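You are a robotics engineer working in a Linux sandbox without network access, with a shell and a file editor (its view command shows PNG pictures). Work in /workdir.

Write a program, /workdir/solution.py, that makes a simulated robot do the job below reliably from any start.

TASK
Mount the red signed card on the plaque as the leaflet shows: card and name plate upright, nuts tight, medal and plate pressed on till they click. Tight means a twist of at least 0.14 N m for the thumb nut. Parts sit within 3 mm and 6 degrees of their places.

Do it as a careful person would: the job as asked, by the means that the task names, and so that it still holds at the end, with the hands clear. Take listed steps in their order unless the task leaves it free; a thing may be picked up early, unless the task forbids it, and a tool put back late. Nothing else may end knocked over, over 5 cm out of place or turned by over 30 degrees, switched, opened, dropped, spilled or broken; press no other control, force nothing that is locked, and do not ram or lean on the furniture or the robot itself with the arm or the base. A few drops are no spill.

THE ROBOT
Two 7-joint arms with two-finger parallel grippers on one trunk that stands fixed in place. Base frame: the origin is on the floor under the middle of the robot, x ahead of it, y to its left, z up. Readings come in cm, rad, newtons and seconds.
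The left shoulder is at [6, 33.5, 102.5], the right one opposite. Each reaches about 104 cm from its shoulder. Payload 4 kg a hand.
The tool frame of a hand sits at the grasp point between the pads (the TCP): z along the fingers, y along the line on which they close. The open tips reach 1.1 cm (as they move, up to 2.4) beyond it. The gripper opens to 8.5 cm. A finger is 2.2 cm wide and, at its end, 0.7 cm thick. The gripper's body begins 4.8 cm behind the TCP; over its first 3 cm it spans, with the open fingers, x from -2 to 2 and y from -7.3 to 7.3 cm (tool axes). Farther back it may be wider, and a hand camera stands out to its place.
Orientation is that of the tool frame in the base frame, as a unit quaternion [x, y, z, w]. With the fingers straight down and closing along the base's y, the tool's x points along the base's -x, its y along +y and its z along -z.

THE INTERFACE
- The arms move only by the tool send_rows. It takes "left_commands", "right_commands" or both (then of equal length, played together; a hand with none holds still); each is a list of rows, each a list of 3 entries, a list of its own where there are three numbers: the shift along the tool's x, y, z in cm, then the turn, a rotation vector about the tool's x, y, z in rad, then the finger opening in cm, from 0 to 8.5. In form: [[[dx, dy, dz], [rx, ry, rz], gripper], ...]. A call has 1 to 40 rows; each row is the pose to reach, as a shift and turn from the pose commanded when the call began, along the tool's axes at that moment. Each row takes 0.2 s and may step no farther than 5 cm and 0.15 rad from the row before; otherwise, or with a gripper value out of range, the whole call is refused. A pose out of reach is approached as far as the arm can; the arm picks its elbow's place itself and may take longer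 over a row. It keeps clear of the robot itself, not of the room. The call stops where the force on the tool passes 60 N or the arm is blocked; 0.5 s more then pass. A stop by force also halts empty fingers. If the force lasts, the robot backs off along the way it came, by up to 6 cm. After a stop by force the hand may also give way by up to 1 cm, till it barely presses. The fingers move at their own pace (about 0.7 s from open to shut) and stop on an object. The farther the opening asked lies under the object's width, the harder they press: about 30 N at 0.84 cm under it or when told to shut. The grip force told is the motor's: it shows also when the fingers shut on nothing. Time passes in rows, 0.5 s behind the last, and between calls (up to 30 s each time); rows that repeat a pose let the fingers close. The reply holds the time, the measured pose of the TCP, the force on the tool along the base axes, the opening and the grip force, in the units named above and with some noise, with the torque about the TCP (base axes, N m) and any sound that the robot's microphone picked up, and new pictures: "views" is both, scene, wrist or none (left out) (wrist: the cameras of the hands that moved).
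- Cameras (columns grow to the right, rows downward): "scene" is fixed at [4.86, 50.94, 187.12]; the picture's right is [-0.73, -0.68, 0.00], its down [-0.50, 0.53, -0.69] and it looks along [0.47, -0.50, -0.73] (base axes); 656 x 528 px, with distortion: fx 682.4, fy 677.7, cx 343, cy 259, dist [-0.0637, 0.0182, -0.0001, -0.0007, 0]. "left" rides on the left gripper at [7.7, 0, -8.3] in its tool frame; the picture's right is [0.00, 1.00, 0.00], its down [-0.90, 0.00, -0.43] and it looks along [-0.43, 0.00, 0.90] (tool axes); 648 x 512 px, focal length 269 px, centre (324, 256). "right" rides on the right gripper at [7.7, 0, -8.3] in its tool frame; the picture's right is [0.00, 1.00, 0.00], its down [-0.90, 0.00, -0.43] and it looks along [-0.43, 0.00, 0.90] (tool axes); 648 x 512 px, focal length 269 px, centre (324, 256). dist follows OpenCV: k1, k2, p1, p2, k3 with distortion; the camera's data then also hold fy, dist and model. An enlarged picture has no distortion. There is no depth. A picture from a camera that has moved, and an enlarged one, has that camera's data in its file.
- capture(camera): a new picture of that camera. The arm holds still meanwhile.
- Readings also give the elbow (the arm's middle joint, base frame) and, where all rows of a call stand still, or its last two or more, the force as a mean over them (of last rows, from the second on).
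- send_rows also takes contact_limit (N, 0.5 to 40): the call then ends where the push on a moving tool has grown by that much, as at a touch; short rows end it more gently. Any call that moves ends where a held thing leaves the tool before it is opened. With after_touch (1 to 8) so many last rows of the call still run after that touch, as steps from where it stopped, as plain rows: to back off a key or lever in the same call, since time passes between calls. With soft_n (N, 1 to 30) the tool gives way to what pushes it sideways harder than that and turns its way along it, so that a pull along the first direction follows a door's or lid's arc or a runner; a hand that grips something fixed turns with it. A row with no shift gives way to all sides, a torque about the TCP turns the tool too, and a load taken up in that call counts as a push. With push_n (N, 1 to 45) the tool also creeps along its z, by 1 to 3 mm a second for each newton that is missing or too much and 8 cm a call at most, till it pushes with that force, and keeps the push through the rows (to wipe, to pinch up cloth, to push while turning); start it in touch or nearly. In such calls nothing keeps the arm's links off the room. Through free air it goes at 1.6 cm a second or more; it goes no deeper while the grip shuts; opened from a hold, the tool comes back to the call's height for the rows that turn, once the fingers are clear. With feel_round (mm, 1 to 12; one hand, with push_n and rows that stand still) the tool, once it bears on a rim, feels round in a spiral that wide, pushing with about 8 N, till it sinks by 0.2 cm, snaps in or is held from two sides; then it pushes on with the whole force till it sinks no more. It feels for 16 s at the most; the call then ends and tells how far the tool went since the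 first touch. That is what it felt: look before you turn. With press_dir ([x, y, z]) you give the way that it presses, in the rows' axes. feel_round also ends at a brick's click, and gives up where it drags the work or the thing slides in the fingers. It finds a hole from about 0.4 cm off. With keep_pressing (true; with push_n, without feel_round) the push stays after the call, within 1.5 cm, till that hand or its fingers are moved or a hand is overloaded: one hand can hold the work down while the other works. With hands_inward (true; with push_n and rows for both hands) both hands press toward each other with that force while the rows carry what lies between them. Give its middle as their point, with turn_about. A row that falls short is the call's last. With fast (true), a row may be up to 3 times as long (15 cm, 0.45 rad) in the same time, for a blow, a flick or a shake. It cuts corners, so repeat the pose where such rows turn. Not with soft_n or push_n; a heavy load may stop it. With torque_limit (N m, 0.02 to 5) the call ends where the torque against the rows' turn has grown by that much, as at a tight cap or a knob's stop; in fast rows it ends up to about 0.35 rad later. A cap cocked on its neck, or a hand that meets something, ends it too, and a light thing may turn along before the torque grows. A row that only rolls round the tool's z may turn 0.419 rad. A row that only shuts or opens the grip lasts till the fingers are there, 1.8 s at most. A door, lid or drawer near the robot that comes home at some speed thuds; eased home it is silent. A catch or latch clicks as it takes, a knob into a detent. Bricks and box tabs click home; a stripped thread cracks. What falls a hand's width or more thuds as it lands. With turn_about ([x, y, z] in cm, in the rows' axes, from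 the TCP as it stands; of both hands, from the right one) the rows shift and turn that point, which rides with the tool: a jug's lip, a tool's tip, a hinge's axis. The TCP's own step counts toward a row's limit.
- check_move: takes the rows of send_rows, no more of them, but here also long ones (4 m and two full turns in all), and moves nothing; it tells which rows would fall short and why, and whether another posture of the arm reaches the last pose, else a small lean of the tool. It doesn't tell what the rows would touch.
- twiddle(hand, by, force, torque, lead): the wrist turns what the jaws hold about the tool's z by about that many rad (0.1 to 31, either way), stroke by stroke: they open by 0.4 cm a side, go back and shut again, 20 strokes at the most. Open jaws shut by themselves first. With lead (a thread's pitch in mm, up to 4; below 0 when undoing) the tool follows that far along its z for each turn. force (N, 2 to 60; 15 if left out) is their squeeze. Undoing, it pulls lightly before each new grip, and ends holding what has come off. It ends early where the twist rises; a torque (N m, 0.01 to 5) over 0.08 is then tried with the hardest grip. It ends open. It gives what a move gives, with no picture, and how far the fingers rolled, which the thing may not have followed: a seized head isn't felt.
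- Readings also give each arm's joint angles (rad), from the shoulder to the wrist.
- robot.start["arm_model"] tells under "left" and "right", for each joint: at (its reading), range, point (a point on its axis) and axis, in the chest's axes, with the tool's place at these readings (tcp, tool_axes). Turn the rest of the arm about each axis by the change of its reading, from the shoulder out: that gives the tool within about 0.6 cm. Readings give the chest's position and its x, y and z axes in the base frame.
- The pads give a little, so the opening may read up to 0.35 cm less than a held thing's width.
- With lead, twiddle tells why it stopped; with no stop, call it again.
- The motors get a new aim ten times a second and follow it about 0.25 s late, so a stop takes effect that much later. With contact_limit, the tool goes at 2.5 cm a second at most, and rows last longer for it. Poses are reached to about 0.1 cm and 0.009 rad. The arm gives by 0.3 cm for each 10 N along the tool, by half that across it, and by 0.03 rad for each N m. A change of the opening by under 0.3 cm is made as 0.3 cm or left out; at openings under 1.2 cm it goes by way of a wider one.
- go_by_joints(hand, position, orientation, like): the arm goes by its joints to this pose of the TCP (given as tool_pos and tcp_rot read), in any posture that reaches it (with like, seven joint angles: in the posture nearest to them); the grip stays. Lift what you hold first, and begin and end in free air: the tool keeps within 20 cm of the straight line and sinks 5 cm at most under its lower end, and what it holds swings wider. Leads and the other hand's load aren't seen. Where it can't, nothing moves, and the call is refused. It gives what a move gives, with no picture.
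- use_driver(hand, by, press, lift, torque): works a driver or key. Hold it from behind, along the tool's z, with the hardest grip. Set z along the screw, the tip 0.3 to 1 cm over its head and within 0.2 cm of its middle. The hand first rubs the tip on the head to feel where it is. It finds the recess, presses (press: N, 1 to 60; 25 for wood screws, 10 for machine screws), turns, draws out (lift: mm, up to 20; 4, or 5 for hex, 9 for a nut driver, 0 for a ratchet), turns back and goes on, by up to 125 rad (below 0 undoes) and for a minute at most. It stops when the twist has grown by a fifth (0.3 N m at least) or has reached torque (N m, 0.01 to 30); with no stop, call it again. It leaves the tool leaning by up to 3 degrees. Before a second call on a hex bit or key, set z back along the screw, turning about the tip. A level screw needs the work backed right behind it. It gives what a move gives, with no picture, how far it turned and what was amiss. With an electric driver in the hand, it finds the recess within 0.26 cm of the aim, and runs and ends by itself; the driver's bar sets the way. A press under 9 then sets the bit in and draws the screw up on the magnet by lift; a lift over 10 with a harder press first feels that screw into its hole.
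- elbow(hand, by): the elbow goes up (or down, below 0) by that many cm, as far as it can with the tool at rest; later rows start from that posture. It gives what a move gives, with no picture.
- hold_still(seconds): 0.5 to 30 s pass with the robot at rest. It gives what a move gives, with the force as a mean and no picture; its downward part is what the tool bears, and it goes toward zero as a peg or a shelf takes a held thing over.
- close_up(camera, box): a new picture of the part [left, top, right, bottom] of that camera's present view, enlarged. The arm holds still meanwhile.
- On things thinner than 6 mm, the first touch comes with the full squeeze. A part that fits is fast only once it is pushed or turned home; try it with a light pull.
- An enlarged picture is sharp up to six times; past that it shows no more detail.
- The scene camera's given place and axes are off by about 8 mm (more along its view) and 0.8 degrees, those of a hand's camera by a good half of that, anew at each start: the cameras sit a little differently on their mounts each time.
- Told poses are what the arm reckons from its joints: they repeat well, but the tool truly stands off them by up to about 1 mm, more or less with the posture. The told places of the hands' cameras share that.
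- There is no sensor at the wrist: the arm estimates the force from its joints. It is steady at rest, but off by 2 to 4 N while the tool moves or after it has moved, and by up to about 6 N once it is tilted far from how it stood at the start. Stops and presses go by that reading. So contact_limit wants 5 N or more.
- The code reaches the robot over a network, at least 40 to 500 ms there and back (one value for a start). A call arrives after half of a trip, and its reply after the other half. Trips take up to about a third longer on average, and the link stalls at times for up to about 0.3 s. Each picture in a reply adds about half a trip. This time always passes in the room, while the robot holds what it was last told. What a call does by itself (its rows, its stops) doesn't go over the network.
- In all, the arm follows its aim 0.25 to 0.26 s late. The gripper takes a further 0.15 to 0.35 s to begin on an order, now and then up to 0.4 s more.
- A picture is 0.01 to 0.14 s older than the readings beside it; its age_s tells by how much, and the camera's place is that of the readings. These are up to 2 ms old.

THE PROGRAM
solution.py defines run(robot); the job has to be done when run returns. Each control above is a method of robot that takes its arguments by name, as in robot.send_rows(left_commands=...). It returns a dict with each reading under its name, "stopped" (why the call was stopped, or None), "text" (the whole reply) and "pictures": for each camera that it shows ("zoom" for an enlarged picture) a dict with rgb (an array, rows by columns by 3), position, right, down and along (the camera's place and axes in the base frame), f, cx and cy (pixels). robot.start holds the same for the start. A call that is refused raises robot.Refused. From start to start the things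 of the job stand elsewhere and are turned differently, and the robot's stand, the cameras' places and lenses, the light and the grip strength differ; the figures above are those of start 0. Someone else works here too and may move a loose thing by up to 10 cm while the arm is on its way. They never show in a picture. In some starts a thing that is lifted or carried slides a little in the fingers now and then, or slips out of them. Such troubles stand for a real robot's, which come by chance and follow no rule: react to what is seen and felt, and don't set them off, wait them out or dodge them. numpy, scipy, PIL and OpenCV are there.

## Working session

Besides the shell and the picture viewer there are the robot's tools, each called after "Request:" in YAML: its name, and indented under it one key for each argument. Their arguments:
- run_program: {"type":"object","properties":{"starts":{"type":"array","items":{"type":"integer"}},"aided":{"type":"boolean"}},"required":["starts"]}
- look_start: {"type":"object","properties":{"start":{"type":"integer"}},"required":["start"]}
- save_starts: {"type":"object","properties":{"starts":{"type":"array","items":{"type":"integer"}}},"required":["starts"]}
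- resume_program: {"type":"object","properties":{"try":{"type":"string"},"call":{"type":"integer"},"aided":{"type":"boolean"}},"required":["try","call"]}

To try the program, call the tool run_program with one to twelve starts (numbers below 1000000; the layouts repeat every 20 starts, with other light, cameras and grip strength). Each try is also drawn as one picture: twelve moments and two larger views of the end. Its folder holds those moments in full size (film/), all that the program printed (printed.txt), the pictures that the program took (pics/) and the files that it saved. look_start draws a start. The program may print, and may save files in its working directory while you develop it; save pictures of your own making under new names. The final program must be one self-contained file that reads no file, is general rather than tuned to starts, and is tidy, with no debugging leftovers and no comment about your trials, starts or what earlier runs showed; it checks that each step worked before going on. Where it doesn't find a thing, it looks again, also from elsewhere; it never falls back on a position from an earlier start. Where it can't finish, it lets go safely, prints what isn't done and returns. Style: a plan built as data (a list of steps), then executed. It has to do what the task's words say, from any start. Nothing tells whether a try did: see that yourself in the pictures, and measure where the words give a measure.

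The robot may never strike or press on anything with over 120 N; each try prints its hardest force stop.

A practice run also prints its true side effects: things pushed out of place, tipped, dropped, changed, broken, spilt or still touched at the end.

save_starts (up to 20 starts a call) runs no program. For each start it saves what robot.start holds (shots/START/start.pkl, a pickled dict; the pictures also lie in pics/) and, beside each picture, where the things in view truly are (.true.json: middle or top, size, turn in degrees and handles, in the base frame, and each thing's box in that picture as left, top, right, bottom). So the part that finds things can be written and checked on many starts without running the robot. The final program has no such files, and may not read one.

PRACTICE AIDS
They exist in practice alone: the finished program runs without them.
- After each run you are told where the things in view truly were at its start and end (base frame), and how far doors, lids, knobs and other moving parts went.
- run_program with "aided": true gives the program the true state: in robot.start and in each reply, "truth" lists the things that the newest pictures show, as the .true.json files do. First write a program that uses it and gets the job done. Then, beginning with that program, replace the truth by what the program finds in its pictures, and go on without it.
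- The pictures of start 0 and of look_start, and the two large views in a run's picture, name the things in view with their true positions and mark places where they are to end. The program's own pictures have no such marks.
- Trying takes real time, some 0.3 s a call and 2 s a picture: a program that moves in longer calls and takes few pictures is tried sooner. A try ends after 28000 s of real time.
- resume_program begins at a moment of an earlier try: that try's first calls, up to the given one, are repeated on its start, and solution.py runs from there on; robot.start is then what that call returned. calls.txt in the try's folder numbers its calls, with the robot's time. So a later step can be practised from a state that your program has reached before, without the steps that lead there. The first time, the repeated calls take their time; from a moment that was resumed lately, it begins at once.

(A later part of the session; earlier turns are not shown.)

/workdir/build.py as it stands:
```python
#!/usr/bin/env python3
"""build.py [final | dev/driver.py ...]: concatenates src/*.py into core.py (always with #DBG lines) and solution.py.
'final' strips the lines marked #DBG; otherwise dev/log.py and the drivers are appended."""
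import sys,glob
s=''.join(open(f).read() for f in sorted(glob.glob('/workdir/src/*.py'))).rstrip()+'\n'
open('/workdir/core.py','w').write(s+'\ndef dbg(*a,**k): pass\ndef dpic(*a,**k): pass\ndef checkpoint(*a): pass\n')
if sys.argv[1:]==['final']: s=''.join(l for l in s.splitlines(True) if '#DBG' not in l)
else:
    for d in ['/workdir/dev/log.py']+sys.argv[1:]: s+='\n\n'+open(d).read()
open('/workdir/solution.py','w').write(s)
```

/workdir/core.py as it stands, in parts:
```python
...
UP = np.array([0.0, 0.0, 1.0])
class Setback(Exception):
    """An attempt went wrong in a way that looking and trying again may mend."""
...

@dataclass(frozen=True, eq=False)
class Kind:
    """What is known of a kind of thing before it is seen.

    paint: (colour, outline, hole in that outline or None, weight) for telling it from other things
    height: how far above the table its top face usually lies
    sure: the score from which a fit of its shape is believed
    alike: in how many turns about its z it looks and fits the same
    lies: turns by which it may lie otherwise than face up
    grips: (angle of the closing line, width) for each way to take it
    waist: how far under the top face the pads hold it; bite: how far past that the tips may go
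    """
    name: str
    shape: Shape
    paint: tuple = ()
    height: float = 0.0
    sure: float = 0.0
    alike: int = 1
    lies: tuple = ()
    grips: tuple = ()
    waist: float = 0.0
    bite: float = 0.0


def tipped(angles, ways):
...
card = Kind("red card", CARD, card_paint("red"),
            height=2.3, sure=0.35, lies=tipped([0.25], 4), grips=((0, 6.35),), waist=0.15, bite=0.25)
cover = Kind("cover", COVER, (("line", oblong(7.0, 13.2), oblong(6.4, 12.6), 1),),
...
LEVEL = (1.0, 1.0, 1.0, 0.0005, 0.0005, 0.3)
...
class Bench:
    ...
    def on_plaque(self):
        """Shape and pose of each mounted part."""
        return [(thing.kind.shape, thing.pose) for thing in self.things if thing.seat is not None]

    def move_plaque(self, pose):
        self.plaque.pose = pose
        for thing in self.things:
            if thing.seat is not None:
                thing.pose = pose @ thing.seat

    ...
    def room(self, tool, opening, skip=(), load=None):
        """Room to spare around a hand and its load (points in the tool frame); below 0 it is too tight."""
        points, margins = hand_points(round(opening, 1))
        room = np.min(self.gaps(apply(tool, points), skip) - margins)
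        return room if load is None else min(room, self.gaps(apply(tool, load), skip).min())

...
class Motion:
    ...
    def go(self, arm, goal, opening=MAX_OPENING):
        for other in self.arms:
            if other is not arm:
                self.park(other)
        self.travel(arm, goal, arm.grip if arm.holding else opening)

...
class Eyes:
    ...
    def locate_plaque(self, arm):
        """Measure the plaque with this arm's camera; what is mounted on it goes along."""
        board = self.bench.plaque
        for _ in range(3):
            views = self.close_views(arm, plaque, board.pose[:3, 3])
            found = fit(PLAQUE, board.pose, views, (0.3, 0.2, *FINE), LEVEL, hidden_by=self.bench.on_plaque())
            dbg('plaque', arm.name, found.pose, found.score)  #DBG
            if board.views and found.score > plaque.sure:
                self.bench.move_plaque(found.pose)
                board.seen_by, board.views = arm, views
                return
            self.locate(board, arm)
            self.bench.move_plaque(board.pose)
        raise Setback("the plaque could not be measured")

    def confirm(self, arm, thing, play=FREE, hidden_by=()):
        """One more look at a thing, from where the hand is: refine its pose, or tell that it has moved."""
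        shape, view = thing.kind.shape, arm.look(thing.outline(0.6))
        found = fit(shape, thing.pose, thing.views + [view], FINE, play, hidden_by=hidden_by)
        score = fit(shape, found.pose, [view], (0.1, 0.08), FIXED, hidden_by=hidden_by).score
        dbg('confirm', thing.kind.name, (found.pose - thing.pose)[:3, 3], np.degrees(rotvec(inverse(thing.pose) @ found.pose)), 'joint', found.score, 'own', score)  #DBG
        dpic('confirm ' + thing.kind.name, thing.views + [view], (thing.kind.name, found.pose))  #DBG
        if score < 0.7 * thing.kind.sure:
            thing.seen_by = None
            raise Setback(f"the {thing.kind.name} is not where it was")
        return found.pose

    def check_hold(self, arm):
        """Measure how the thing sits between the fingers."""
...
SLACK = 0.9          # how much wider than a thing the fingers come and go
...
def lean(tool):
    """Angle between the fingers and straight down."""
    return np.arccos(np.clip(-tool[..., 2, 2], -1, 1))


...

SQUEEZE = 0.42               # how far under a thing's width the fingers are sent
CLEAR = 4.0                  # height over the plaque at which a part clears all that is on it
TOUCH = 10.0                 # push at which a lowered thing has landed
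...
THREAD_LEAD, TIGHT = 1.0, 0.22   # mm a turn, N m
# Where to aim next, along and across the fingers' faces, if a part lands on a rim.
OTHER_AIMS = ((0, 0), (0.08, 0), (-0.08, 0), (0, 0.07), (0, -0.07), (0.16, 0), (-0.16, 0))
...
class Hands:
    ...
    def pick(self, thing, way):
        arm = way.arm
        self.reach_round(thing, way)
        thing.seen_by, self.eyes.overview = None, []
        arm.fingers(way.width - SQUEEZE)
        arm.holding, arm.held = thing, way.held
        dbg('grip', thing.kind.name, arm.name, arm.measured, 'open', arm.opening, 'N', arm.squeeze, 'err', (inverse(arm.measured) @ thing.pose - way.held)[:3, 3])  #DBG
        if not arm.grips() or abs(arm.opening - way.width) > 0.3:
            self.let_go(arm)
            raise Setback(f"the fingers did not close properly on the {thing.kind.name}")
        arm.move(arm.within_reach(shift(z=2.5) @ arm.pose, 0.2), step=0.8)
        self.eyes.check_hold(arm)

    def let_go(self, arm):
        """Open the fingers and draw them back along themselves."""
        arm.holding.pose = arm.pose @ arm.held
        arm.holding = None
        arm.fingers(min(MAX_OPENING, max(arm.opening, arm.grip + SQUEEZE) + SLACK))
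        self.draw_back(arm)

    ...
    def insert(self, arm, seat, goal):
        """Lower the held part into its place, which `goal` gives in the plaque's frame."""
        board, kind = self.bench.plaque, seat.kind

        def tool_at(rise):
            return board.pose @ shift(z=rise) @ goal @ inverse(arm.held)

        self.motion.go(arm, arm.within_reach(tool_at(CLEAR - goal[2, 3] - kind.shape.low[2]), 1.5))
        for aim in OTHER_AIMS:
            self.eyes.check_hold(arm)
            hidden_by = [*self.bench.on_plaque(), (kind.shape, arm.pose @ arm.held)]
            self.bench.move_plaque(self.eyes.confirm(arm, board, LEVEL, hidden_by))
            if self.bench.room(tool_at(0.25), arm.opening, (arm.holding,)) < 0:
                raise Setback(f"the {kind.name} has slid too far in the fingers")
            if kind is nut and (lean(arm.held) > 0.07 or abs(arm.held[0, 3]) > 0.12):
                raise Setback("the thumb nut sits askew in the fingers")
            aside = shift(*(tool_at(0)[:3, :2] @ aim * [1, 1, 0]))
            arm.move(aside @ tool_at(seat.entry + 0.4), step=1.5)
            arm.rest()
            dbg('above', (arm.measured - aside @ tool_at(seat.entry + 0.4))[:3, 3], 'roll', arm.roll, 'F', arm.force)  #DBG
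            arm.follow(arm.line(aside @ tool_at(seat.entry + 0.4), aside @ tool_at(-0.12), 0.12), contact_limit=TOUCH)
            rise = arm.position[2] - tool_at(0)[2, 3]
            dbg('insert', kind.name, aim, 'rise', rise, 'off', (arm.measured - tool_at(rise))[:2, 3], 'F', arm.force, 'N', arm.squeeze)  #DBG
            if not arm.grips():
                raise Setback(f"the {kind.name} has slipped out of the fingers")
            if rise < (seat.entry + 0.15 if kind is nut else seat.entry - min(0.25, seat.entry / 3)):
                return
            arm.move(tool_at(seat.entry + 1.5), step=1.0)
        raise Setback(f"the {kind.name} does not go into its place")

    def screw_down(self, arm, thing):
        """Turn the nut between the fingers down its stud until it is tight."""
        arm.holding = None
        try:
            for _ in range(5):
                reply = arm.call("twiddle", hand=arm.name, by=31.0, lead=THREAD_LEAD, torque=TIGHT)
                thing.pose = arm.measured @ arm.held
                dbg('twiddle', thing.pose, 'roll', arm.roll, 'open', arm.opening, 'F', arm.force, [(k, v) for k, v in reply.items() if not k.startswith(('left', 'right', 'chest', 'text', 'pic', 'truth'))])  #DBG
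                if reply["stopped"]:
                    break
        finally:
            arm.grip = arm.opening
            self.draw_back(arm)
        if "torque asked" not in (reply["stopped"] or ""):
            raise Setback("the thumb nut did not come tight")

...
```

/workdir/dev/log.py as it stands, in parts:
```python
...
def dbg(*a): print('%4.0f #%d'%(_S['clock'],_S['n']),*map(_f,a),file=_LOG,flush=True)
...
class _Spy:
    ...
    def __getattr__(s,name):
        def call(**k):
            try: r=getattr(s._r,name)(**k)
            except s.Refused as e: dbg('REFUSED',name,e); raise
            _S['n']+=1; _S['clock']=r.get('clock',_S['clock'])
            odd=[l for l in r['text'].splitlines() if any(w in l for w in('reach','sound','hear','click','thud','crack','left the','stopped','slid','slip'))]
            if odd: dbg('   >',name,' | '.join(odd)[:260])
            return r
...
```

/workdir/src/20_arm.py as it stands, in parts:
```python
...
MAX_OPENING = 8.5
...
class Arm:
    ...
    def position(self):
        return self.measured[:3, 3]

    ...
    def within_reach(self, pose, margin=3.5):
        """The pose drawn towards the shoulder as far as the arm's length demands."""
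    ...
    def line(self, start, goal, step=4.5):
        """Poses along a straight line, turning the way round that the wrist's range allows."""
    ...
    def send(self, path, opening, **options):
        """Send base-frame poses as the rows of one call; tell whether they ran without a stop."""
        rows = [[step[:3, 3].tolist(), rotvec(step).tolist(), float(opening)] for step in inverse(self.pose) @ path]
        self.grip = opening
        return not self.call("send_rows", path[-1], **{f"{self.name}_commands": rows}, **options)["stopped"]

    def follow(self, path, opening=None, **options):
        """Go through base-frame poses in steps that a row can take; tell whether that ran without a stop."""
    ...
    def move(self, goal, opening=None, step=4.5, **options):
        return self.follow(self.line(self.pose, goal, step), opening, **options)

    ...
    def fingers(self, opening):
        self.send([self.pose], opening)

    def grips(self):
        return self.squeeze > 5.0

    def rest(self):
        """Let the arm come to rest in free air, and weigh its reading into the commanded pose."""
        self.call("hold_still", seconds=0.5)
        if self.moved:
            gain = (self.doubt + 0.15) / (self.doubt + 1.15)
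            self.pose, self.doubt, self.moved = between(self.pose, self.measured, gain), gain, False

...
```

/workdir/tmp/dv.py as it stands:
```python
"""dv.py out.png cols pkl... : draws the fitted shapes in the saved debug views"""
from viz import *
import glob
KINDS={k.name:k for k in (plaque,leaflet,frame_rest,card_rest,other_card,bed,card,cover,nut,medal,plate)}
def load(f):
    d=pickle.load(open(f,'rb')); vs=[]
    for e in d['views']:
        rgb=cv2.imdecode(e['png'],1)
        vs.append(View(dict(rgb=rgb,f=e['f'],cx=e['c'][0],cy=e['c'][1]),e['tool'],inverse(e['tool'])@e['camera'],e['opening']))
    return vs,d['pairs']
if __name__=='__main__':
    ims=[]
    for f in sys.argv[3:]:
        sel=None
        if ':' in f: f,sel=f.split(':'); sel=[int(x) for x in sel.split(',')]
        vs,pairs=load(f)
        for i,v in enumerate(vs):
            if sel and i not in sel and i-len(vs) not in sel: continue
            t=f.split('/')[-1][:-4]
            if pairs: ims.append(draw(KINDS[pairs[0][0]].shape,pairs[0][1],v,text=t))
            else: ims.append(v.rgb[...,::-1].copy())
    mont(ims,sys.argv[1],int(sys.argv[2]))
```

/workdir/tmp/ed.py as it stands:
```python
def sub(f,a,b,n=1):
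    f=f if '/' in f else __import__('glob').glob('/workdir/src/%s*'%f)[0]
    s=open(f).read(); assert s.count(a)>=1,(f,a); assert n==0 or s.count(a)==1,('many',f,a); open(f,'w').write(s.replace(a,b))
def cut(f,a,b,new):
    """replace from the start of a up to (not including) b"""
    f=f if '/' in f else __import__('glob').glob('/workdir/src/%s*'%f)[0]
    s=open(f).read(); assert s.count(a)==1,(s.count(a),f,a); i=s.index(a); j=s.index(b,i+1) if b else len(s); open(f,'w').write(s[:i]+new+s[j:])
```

```bash
cd /workdir && cat runs/015_start65/log.txt | tail -9 | cut -c1-220; cat > solution.py <<'EOF'
def show(r,tag):
    print(tag,r['clock'],r['left_tool_pos'],r['left_tcp_rot'],r['left_wrist_force'],r['left_opening'],r['left_grasp_force'],r['stopped'],{k:v for k,v in r.items() if not k.startswith(('left','right','chest','text','pic','clock','stopped'))})
def run(robot):
    show(robot.start,'start'); print(list(robot.start))
    r=robot.send_rows(left_commands=[[[0,0,0],[0,0,0],6.58]]*2,push_n=10,feel_round=3); show(r,'feel')
    print([l for l in r['text'].splitlines() if not l.startswith(('left_','right_','chest'))])
    r=robot.hold_still(seconds=0.5); show(r,'hold')
EOF
cd tmp; D=../runs/015_start65/dbg; python3 dv.py a.png 3 $D/0151* $D/0149* $D/0140*:0,2
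```

```text
 367 #186 insert card bed (0, -0.07) rise 2.85 off [-0.035 0.123] F [0.500 1.600 2.300] N 0.40
 367 #186 SETBACK the card bed has slipped out of the fingers
 375 #192 inspect left card bed [44.736 11.197 95.961] -> [46.58 12.89 95.63|91.1° t2.3°] fit 0.24 colour 0.50 above 1.18
 375 #192 SETBACK there is no way to take the card bed as it lies
 375 #192 SETBACK there is no way to take the card bed as it lies
 375 #192 SETBACK there is no way to take the card bed as it lies
 375 #192 SETBACK there is no way to take the card bed as it lies
 375 #192 SETBACK there is no way to take the card bed as it lies
 375 #192 END real 636.98 cpu 72.65Traceback (most recent call last):
  File "/workdir/tmp/dv.py", line 16, in <module>
    vs,pairs=load(f)
             ~~~~^^^
  File "/workdir/tmp/dv.py", line 6, in load
    d=pickle.load(open(f,'rb')); vs=[]
                  ~~~~^^^^^^^^
FileNotFoundError: [Errno 2] No such file or directory: '../runs/015_start65/dbg/0140*'
```

Request:
resume_program:
  try: "runs/015_start65"
  call: 154

```text
start 65: the program ran to its end; ended at 326 s after 2 calls; force stops 0; side effects: plaque bed is still touched; picture: runs/016_start65/film.png
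truly, at the start (base frame, cm): walnut plaque middle [44.8, 7.1, 95.3], turned -89.0 degrees; card bed middle [46.5, 24.8, 95.6], turned -90.0 degrees; signed card middle [47.1, -22.6, 95.1], turned -87.0 degrees; acrylic cover middle [46.5, 35.2, 95.3], turned -90.0 degrees; thumb nut middle [35.8, 38.7, 94.5], turned 74.0 degrees; thumb nut middle [46.1, 41.7, 93.7], turned -109.0 degrees; thumb nut middle [33.7, 26.6, 93.8], turned -28.0 degrees; thumb nut middle [36.6, 22.5, 94.5], turned -90.0 degrees; football medal middle [57.1, -22.2, 93.7], turned 173.0 degrees; name plate middle [33.7, -20.0, 94.5], turned -166.0 degrees; signed card middle [46.5, -12.2, 95.1], turned -87.0 degrees; parts rest middle [42.8, -17.6, 94.0], turned -87.0 degrees; parts rest middle [44.1, 30.0, 94.0], turned -90.0 degrees; card plaque leaflet middle [66.1, 9.8, 106.3], turned -89.0 degrees; third cabinet shallow drawer middle [46.3, 9.3, 81.3], slid to 0.0 (shut 0.0, open 32.0); light tent plug middle [76.8, -25.0, 106.0], turned -90.0 degrees
truly, at the end (base frame, cm): walnut plaque middle [44.8, 7.1, 95.3], turned -89.0 degrees; card bed middle [44.8, 11.0, 95.8], turned -89.0 degrees; signed card middle [47.1, -22.6, 95.1], turned -87.0 degrees; acrylic cover middle [46.5, 35.2, 95.3], turned -90.0 degrees; thumb nut middle [35.8, 38.7, 94.5], turned 74.0 degrees; thumb nut middle [46.1, 41.7, 93.7], turned -109.0 degrees; thumb nut middle [33.7, 26.6, 93.8], turned -28.0 degrees; thumb nut middle [36.6, 22.5, 94.5], turned -90.0 degrees; football medal middle [57.1, -22.2, 93.7], turned 173.0 degrees; name plate middle [33.7, -20.0, 94.5], turned -166.0 degrees; third cabinet shallow drawer middle [46.3, 9.3, 81.3], slid to 0.0 (shut 0.0, open 32.0); parts rest middle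 [44.1, 30.0, 94.0], turned -90.0 degrees; card plaque leaflet middle [66.1, 9.8, 106.3], turned -89.0 degrees; signed card middle [46.5, -12.2, 95.1], turned -87.0 degrees; third cabinet tool drawer middle [46.1, 9.3, 72.9], slid to 0.0 (shut 0.0, open 32.0); parts rest middle [42.8, -17.6, 94.0], turned -87.0 degrees
truly, parts that move: third cabinet shallow drawer slides from 0 (shut) to 320 (open) mm: 0 at the start, 0 to 0 on the way, 0 at the end; third cabinet tool drawer slides from 0 (shut) to 320 (open) mm: 0 at the start, 0 to 0 on the way, 0 at the end; second cabinet shallow drawer slides from 0 (shut) to 320 (open) mm: 0 at the start, 0 to 0 on the way, 0 at the end; second cabinet tool drawer slides from 0 (shut) to 320 (open) mm: 0 at the start, 0 to 0 on the way, 0 at the end; third cabinet lowest drawer slides from 0 (shut) to 320 (open) mm: 0 at the start, 0 to 0 on the way, 0 at the end
 2.53073], [-3.05433, 3.05433], [-2.04204, 2.04204], [-3.05433, 3.05433]], 'point': [[6.0, 33.0, -12.84], [5.77, 33.49, 0.0], [8.97, 35.72, 20.68], [12.16, 36.81, 41.46], [30.5, 27.29, 44.27], [39.96, 22.72, 45.66], [39.95, 22.7, 28.91]], 'axis': [[0.0, 0.0, -1.0], [-0.4298, 0.9029, 0.0], [0.1653, 0.0787, 0.9831], [0.4461, 0.8831, -0.1456], [0.8934, -0.4298, 0.1306], [0.4335, 0.9011, 0.0], [-0.0001, 0.0001, -1.0]], 'slides': [False, False, False, False, False, False, False], 'tcp': [39.95, 22.7, 14.71], 'tool_axes': [[-1.0, 0.0014, 0.0001], [0.0014, 1.0, 0.0001], [-0.0001, 0.0001, -1.0]]}, 'right': {'at': [0.33004, 0.11729, -0.31573, 1.40359, 0.03735, 1.62543, 2.49949], 'range': [[-3.05433, 3.05433], [-2.19911, 2.19911], [-3.05433, 3.05433], [0.03491, 2.53073], [-3.05433, 3.05433], [-2.04204, 2.04204], [-3.05433, 3.05433]], 'point': [[6.0, -33.0, -12.84], [6.17, -33.51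, 0.0], [8.71, -33.31, 20.89], [10.66, -32.01, 41.81], [26.95, -19.04, 42.99], [35.41, -12.69, 43.58], [35.42, -12.68, 26.83]], 'axis': [[0.0, 0.0, 1.0], [-0.3241, 0.946, 0.0], [-0.1108, -0.0379, -0.9931], [-0.5998, 0.7993, 0.0364], [-0.7998, -0.5977, -0.0555], [-0.5986, 0.8011, -0.0008], [-0.0012, 0.0001, 1.0]], 'slides': [False, False, False, False, False, False, False], 'tcp': [35.44, -12.68, 12.63], 'tool_axes': [[-1.0, 0.0005, -0.0012], [0.0005, 1.0, -0.0001], [0.0012, -0.0001, -1.0]]}}}
['stopped', 'text', 'clock', 'left_tool_pos', 'left_tcp_rot', 'left_wrist_force', 'left_wrist_torque', 'left_opening', 'left_grasp_force', 'left_joint angles', 'left_elbow', 'right_tool_pos', 'right_tcp_rot', 'right_wrist_force', 'right_wrist_torque', 'right_opening', 'right_grasp_force', 'right_joint angles', 'right_elbow', "left joints allow a turn about the tool's z of", 'chest position', 'chest axes', 'stopped in row 10 (left hand)', 'pictures', 'arm_model']
feel 324.3 [44.66, 11.05, 96.89] [1.0, 0.003, 0.001, -0.008] [-0.8, 2.6, 2.9] 7.01 19.1 stopped in row 2 (left hand): it sank and bears again, or is held from two sides; the commanded pose is now the measured one {'the left tool went since the first touch': [-0.03, 0.02, -2.39]}
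['clock: 324.3', "left joints allow a turn about the tool's z of: [4.538, -2.618]", 'the left tool went since the first touch: [-0.03, 0.02, -2.39]', 'stopped in row 2 (left hand): it sank and bears again, or is held from two sides; the commanded pose is now the measured one']
hold 325.6 [44.66, 11.04, 96.89] [1.0, 0.003, 0.001, -0.008] [-0.2, 1.8, 1.8] 7.01 19.3 None {}
```

View /workdir/tmp/a.png

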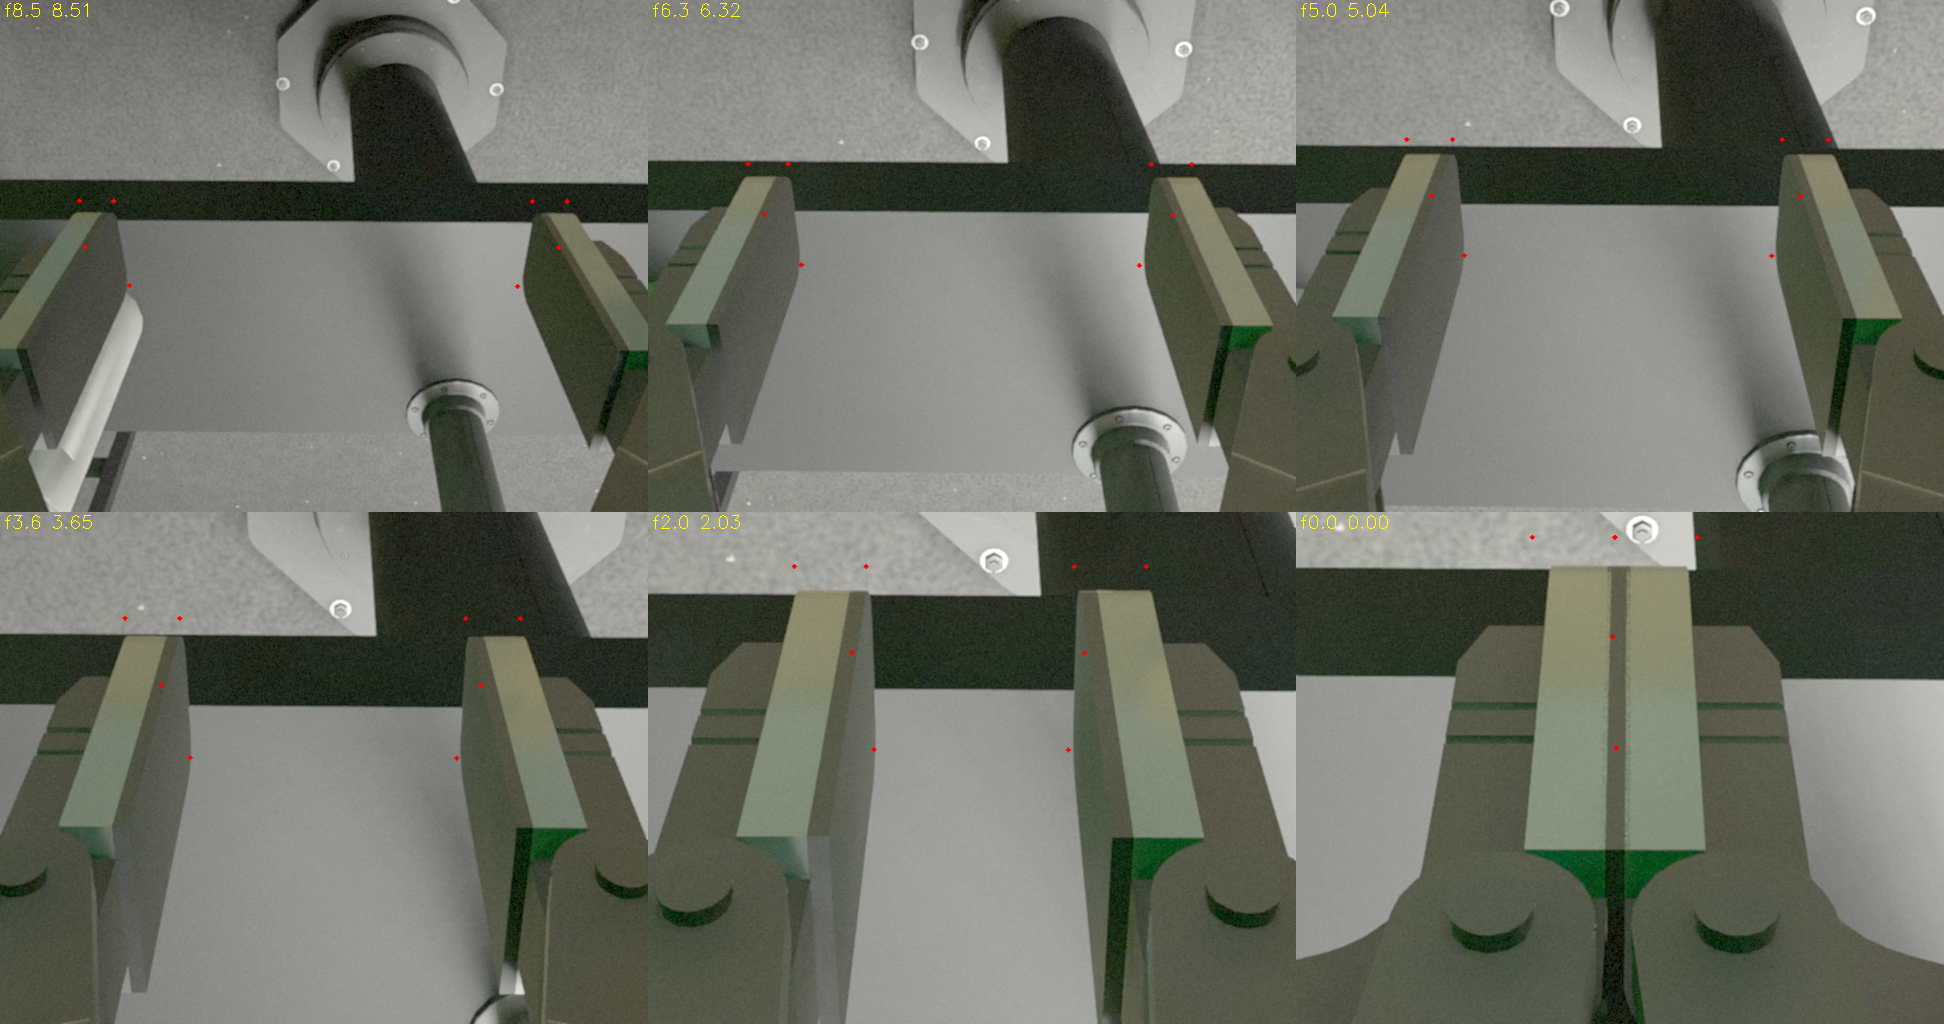

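```bash
cd /workdir/tmp
python3 dv.py a.png 3 ../runs/015_start64/dbg/0173_i* ../runs/015_start65/dbg/0192* ../runs/015_start65/dbg/0151* ../runs/015_start65/dbg/0149* && python3 - <<'EOF'
import cv2
a=cv2.imread('a.png'); cv2.imwrite('a.png',cv2.resize(a,None,fx=.8,fy=.8,interpolation=cv2.INTER_AREA))
EOF
```

```text
(no output)
```

View /workdir/tmp/a.png

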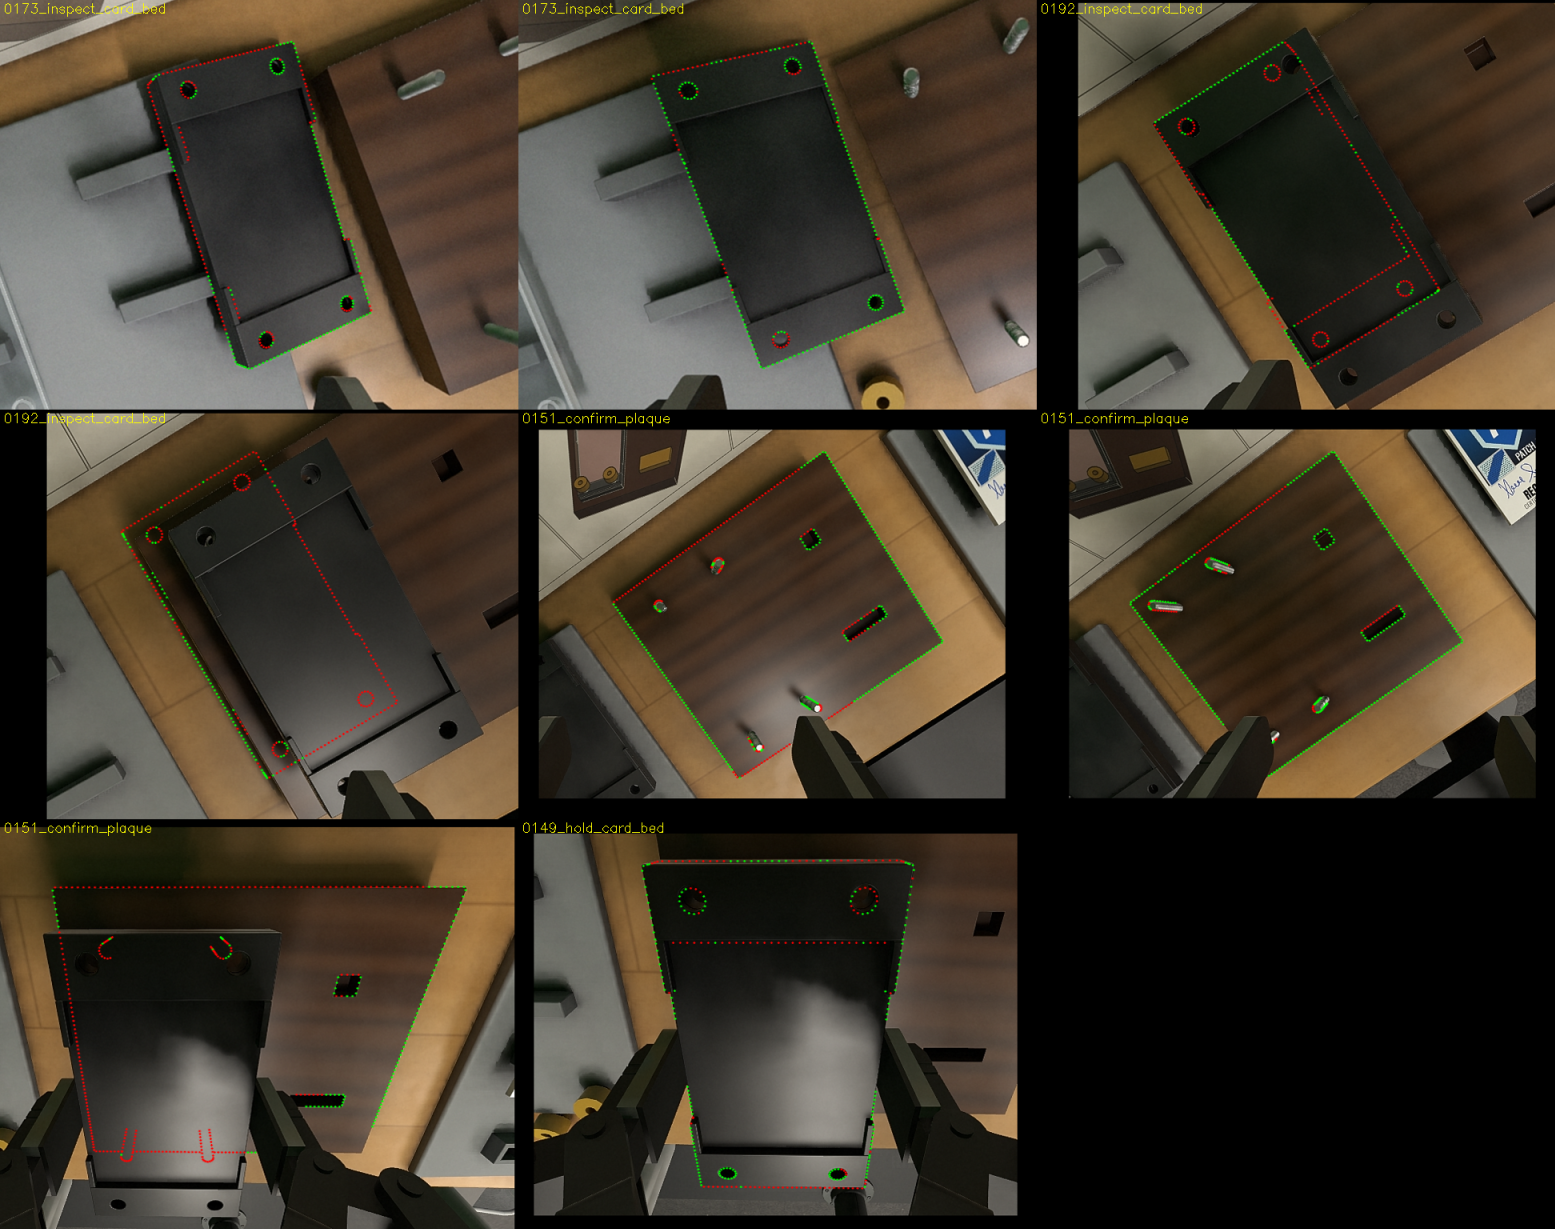

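```bash
cd /workdir/tmp && python3 - <<'EOF'
from ed import *
sub('35','''    bite: float = 0.0
''','''    bite: float = 0.0
    squeeze: float = 0.85
''')
sub('35','''how far past that the tips may go
''','''how far past that the tips may go
    squeeze: how far under its width the fingers are sent
''')
sub('35','waist=0.15, bite=0.25)','waist=0.15, bite=0.25,\n            squeeze=0.42)')
cut('90','SQUEEZE = ','CLEAR = ','')
cut('90','# Where to aim next','\n\n@dataclass','')
sub('90','arm.fingers(way.width - SQUEEZE)','arm.fingers(way.width - thing.kind.squeeze)')
sub('90','''        arm.holding.pose = arm.pose @ arm.held
        arm.holding = None
        arm.fingers(min(MAX_OPENING, max(arm.opening, arm.grip + SQUEEZE) + SLACK))''','''        thing, arm.holding = arm.holding, None
        thing.pose = arm.pose @ arm.held
        arm.fingers(min(MAX_OPENING, max(arm.opening, arm.grip + thing.kind.squeeze) + SLACK))''')
sub('90','arm.grip + SQUEEZE)\n','arm.grip + thing.kind.squeeze)\n')
cut('90','        for aim in OTHER_AIMS','    def screw_down','''        for _ in range(3):
            self.eyes.check_hold(arm)
            hidden_by = [*self.bench.on_plaque(), (kind.shape, arm.pose @ arm.held)]
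            self.bench.move_plaque(self.eyes.confirm(arm, board, LEVEL, hidden_by))
            if self.bench.room(tool_at(0.25), arm.opening, (arm.holding,)) < 0:
                raise Setback(f"the {kind.name} has slid too far in the fingers")
            if kind is nut and (lean(arm.held) > 0.07 or abs(arm.held[0, 3]) > 0.12):
                raise Setback("the thumb nut sits askew in the fingers")
            arm.move(tool_at(seat.entry + 0.4), step=1.5)
            arm.rest()
            dbg('above', (arm.measured - tool_at(seat.entry + 0.4))[:3, 3], 'roll', arm.roll, 'F', arm.force)  #DBG
            arm.follow(arm.line(tool_at(seat.entry + 0.4), tool_at(-0.12), 0.12), contact_limit=TOUCH)
            if arm.grips() and not has_entered():
                arm.send([arm.pose] * 2, arm.grip, push_n=TOUCH, feel_round=3,
                         press_dir=(-UP @ arm.pose[:3, :3]).tolist())
            if not arm.grips():
                raise Setback(f"the {kind.name} has slipped out of the fingers")
            if has_entered():
                return
            arm.move(tool_at(seat.entry + 1.5), step=1.0)
        raise Setback(f"the {kind.name} does not go into its place")

''')
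sub('90','''        self.motion.go(arm, arm.within_reach(tool_at(CLEAR''','''        def has_entered():
            rise = arm.position[2] - tool_at(0)[2, 3]
            dbg('insert', kind.name, 'rise', rise, 'off', (arm.measured - tool_at(rise))[:2, 3], 'F', arm.force, 'N', arm.squeeze)  #DBG
            return rise < (seat.entry + 0.15 if kind is nut else seat.entry - min(0.3, seat.entry / 3))

        self.motion.go(arm, arm.within_reach(tool_at(CLEAR''')
sub('/workdir/dev/log.py',"""            if odd: dbg('   >',name,' | '.join(odd)[:260])""","""            if odd: dbg('   >',name,' | '.join(odd).split('; the commanded pose')[0].replace('the force on the tool changed by as much as was asked','TOUCH')[:200],*[l for l in odd[1:] if 'stopped' not in l])""")
sub('/workdir/dev/log.py',"'slid','slip'","'slid','slip','first touch'")
EOF
cd .. && ./build.py
```

```text
(no output)
```

Request:
run_program:
  starts: [60,66,67]

```text
start 60: the program ran to its end; ended at 1423 s after 494 calls; force stops 0; side effects: none; picture: runs/017_start60/film.png
truly, at the start (base frame, cm): walnut plaque middle [56.6, -8.1, 95.3], turned -89.0 degrees; card bed middle [56.5, 9.8, 95.6], turned -90.0 degrees; signed card middle [56.0, -34.5, 95.1], turned -89.0 degrees; acrylic cover middle [56.5, 20.2, 95.3], turned -90.0 degrees; thumb nut middle [60.6, 26.6, 93.7], turned 81.0 degrees; thumb nut middle [43.5, 26.7, 93.7], turned -90.0 degrees; thumb nut middle [43.6, 8.2, 93.8], turned -44.0 degrees; thumb nut middle [44.1, 0.7, 93.7], turned -173.0 degrees; football medal middle [43.4, -23.2, 94.6], turned -150.0 degrees; name plate middle [47.0, -45.1, 93.7], turned 6.0 degrees; parts rest middle [54.1, 15.0, 94.0], turned -90.0 degrees; signed card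 middle [55.7, -24.1, 95.1], turned -89.0 degrees; parts rest middle [51.9, -29.4, 94.0], turned -89.0 degrees; third cabinet shallow drawer middle [56.3, -5.7, 81.3], slid to 0.0 (shut 0.0, open 32.0); card plaque leaflet middle [76.2, -3.6, 106.3], turned -90.0 degrees
truly, at the end (base frame, cm): walnut plaque middle [56.5, -8.2, 95.3], turned -89.0 degrees; card bed middle [56.4, -4.3, 95.8], turned -89.0 degrees; signed card middle [56.4, -4.3, 96.1], turned -88.0 degrees; acrylic cover middle [56.4, -4.3, 96.7], turned -89.0 degrees; thumb nut middle [50.8, -6.6, 97.6], turned 106.0 degrees; thumb nut middle [50.7, -2.0, 97.6], turned -117.0 degrees; thumb nut middle [62.1, -1.8, 97.6], turned -127.0 degrees; thumb nut middle [62.2, -6.4, 97.6], turned 153.0 degrees; football medal middle [60.2, -13.2, 95.3], turned -89.0 degrees; name plate middle [53.0, -13.3, 95.3], turned -89.0 degrees; parts rest middle [51.9, -29.4, 94.0], turned -89.0 degrees; signed card middle [55.7, -24.1, 95.1], turned -89.0 degrees; light tent button middle [34.7, -73.5, 113.0], slid to -0.0 (shut 0.0, open 0.2); parts rest middle [54.1, 15.0, 94.0], turned -90.0 degrees
truly, parts that move: third cabinet shallow drawer slides from 0 (shut) to 320 (open) mm: 0 at the start, 0 to 0 on the way, 0 at the end; light tent button slides from 0 (shut) to 2 (open) mm: -0 at the start, -0 to -0 on the way, -0 at the end; second cabinet shallow drawer slides from 0 (shut) to 320 (open) mm: 0 at the start, 0 to 0 on the way, 0 at the end; third cabinet tool drawer slides from 0 (shut) to 320 (open) mm: 0 at the start, 0 to 0 on the way, 0 at the end; second cabinet tool drawer slides from 0 (shut) to 320 (open) mm: 0 at the start, 0 to 0 on the way, 0 at the end; third cabinet lowest drawer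 slides from 0 (shut) to 320 (open) mm: 0 at the start, 0 to 0 on the way, 0 at the end
lay the red card upright in the bed: the red card does not sit home
lay the red card upright in the bed: the red card does not sit home
lay the red card upright in the bed: the red card does not sit home
The card is mounted.

start 66: the program ran to its end; ended at 1647 s after 538 calls; force stops 0; side effects: plaque plate is still touched; picture: runs/017_start66/film.png
truly, at the start (base frame, cm): walnut plaque middle [44.1, -3.7, 95.3], turned -91.0 degrees; card bed middle [47.0, 17.1, 95.6], turned -89.0 degrees; signed card middle [49.1, -30.1, 95.1], turned -90.0 degrees; acrylic cover middle [46.7, 27.5, 95.3], turned -89.0 degrees; thumb nut middle [33.3, 29.3, 93.7], turned -80.0 degrees; thumb nut middle [36.9, 24.5, 94.5], turned -89.0 degrees; thumb nut middle [37.0, 19.5, 94.5], turned -89.0 degrees; thumb nut middle [37.1, 14.5, 94.5], turned -89.0 degrees; football medal middle [52.9, -37.6, 93.7], turned -115.0 degrees; name plate middle [43.7, -39.5, 93.7], turned -82.0 degrees; signed card middle [49.1, -19.7, 95.1], turned -90.0 degrees; parts rest middle [45.1, -24.9, 94.0], turned -90.0 degrees; parts rest middle [44.4, 22.2, 94.0], turned -89.0 degrees; card plaque leaflet middle [67.0, 3.3, 106.3], turned -90.0 degrees; third cabinet shallow drawer middle [46.3, -0.7, 81.3], slid to 0.0 (shut 0.0, open 32.0); light tent cord middle [68.1, -45.0, 94.6]
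truly, at the end (base frame, cm): walnut plaque middle [44.1, -3.6, 95.3], turned -91.0 degrees; card bed middle [44.2, 0.5, 95.8], turned -91.0 degrees; signed card middle [44.3, 0.4, 96.1], turned -91.0 degrees; acrylic cover middle [44.2, 0.4, 96.7], turned -91.0 degrees; thumb nut middle [38.4, -1.8, 97.6], turned -154.0 degrees; thumb nut middle [38.5, 2.8, 97.6], turned -120.0 degrees; thumb nut middle [49.8, -2.0, 97.6], turned -118.0 degrees; thumb nut middle [49.9, 2.6, 97.6], turned -171.0 degrees; football medal middle [47.6, -8.7, 95.3], turned -92.0 degrees; name plate middle [39.9, -8.4, 99.3], turned -92.0 degrees; signed card middle [49.1, -19.7, 95.1], turned -90.0 degrees; parts rest middle [45.1, -24.9, 94.0], turned -90.0 degrees; third cabinet shallow drawer middle [46.3, -0.7, 81.3], slid to 0.0 (shut 0.0, open 32.0); card plaque leaflet middle [67.0, 3.3, 106.3], turned -90.0 degrees; third cabinet tool drawer middle [46.1, -0.7, 72.9], slid to 0.0 (shut 0.0, open 32.0); parts rest middle [44.4, 22.2, 94.0], turned -89.0 degrees
truly, parts that move: third cabinet shallow drawer slides from 0 (shut) to 320 (open) mm: 0 at the start, 0 to 0 on the way, 0 at the end; third cabinet tool drawer slides from 0 (shut) to 320 (open) mm: 0 at the start, 0 to 0 on the way, 0 at the end; second cabinet shallow drawer slides from 0 (shut) to 320 (open) mm: 0 at the start, 0 to 0 on the way, 0 at the end; second cabinet tool drawer slides from 0 (shut) to 320 (open) mm: 0 at the start, 0 to 0 on the way, 0 at the end
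screw thumb nut 3 down tight: the thumb nut is not where it was
screw thumb nut 4 down tight: the thumb nut has slipped out of the fingers
press the name plate on, upright: the right hand was stopped on its way
press the name plate on, upright: the name plate has slid too far in the fingers
press the name plate on, upright: the right hand was stopped on its way
press the name plate on, upright: the name plate has slipped out of the fingers
press the name plate on, upright: the name plate has slid too far in the fingers
press the name plate on, upright: the name plate has slid too far in the fingers
Not done: press the name plate on, upright; take the hands away

start 67: the program ran to its end; ended at 366 s after 204 calls; force stops 0; side effects: none; picture: runs/017_start67/film.png
truly, at the start (base frame, cm): walnut plaque middle [50.4, 6.9, 95.3], turned -92.0 degrees; card bed middle [51.5, 24.8, 95.6], turned -90.0 degrees; signed card middle [53.1, -25.5, 95.1], turned -89.0 degrees; acrylic cover middle [51.5, 35.2, 95.3], turned -90.0 degrees; thumb nut middle [39.2, 41.6, 93.7], turned 171.0 degrees; thumb nut middle [56.4, 41.9, 93.7], turned 164.0 degrees; thumb nut middle [41.6, 27.5, 94.5], turned -90.0 degrees; thumb nut middle [42.3, 20.5, 94.5], turned 74.0 degrees; football medal middle [39.2, -31.9, 93.8], turned -135.0 degrees; name plate middle [38.7, -23.5, 94.3], turned 6.0 degrees; parts rest middle [49.1, 30.0, 94.0], turned -90.0 degrees; signed card middle [52.9, -15.1, 95.1], turned -89.0 degrees; parts rest middle [49.0, -20.4, 94.0], turned -89.0 degrees; card plaque leaflet middle [70.6, 9.8, 106.3], turned -89.0 degrees; third cabinet shallow drawer middle [51.3, 9.3, 81.3], slid to 0.0 (shut 0.0, open 32.0); third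 cabinet tool drawer middle [51.1, 9.3, 72.9], slid to 0.0 (shut 0.0, open 32.0)
truly, at the end (base frame, cm): walnut plaque middle [50.4, 6.9, 95.3], turned -92.0 degrees; card bed middle [50.6, 10.9, 95.8], turned -92.0 degrees; signed card middle [51.1, 3.1, 95.3], turned -87.0 degrees; acrylic cover middle [51.5, 35.2, 95.3], turned -90.0 degrees; thumb nut middle [39.2, 41.6, 93.7], turned 171.0 degrees; thumb nut middle [56.4, 41.9, 93.7], turned 164.0 degrees; thumb nut middle [41.6, 27.5, 94.5], turned -90.0 degrees; thumb nut middle [42.3, 20.5, 94.5], turned 74.0 degrees; football medal middle [39.2, -31.9, 93.8], turned -135.0 degrees; name plate middle [38.7, -23.5, 94.3], turned 6.0 degrees; signed card middle [52.9, -15.1, 95.1], turned -89.0 degrees; parts rest middle [49.0, -20.4, 94.0], turned -89.0 degrees; third cabinet shallow drawer middle [51.3, 9.3, 81.3], slid to 0.0 (shut 0.0, open 32.0); card plaque leaflet middle [70.6, 9.8, 106.3], turned -89.0 degrees; parts rest middle [49.1, 30.0, 94.0], turned -90.0 degrees; third cabinet tool drawer middle [51.1, 9.3, 72.9], slid to 0.0 (shut 0.0, open 32.0)
truly, parts that move: third cabinet shallow drawer slides from 0 (shut) to 320 (open) mm: 0 at the start, 0 to 0 on the way, 0 at the end; third cabinet tool drawer slides from 0 (shut) to 320 (open) mm: 0 at the start, 0 to 0 on the way, 0 at the end; second cabinet shallow drawer slides from 0 (shut) to 320 (open) mm: 0 at the start, 0 to 0 on the way, 0 at the end; second cabinet tool drawer slides from 0 (shut) to 320 (open) mm: 0 at the start, 0 to 0 on the way, 0 at the end; third cabinet lowest drawer slides from 0 (shut) to 320 (open) mm: 0 at the start, 0 to 0 on the way, 0 at the end
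lay the red card upright in the bed: the right hand was stopped on its way
lay the red card upright in the bed: there is no way to take the red card as it lies
lay the red card upright in the bed: there is no way to take the red card as it lies
lay the red card upright in the bed: there is no way to take the red card as it lies
lay the red card upright in the bed: there is no way to take the red card as it lies
lay the red card upright in the bed: there is no way to take the red card as it lies
Not done: lay the red card upright in the bed; set the cover on the studs; screw thumb nut 1 down tight; screw thumb nut 2 down tight; screw thumb nut 3 down tight; screw thumb nut 4 down tight; press the medal on; press the name plate on, upright; take the hands away
```

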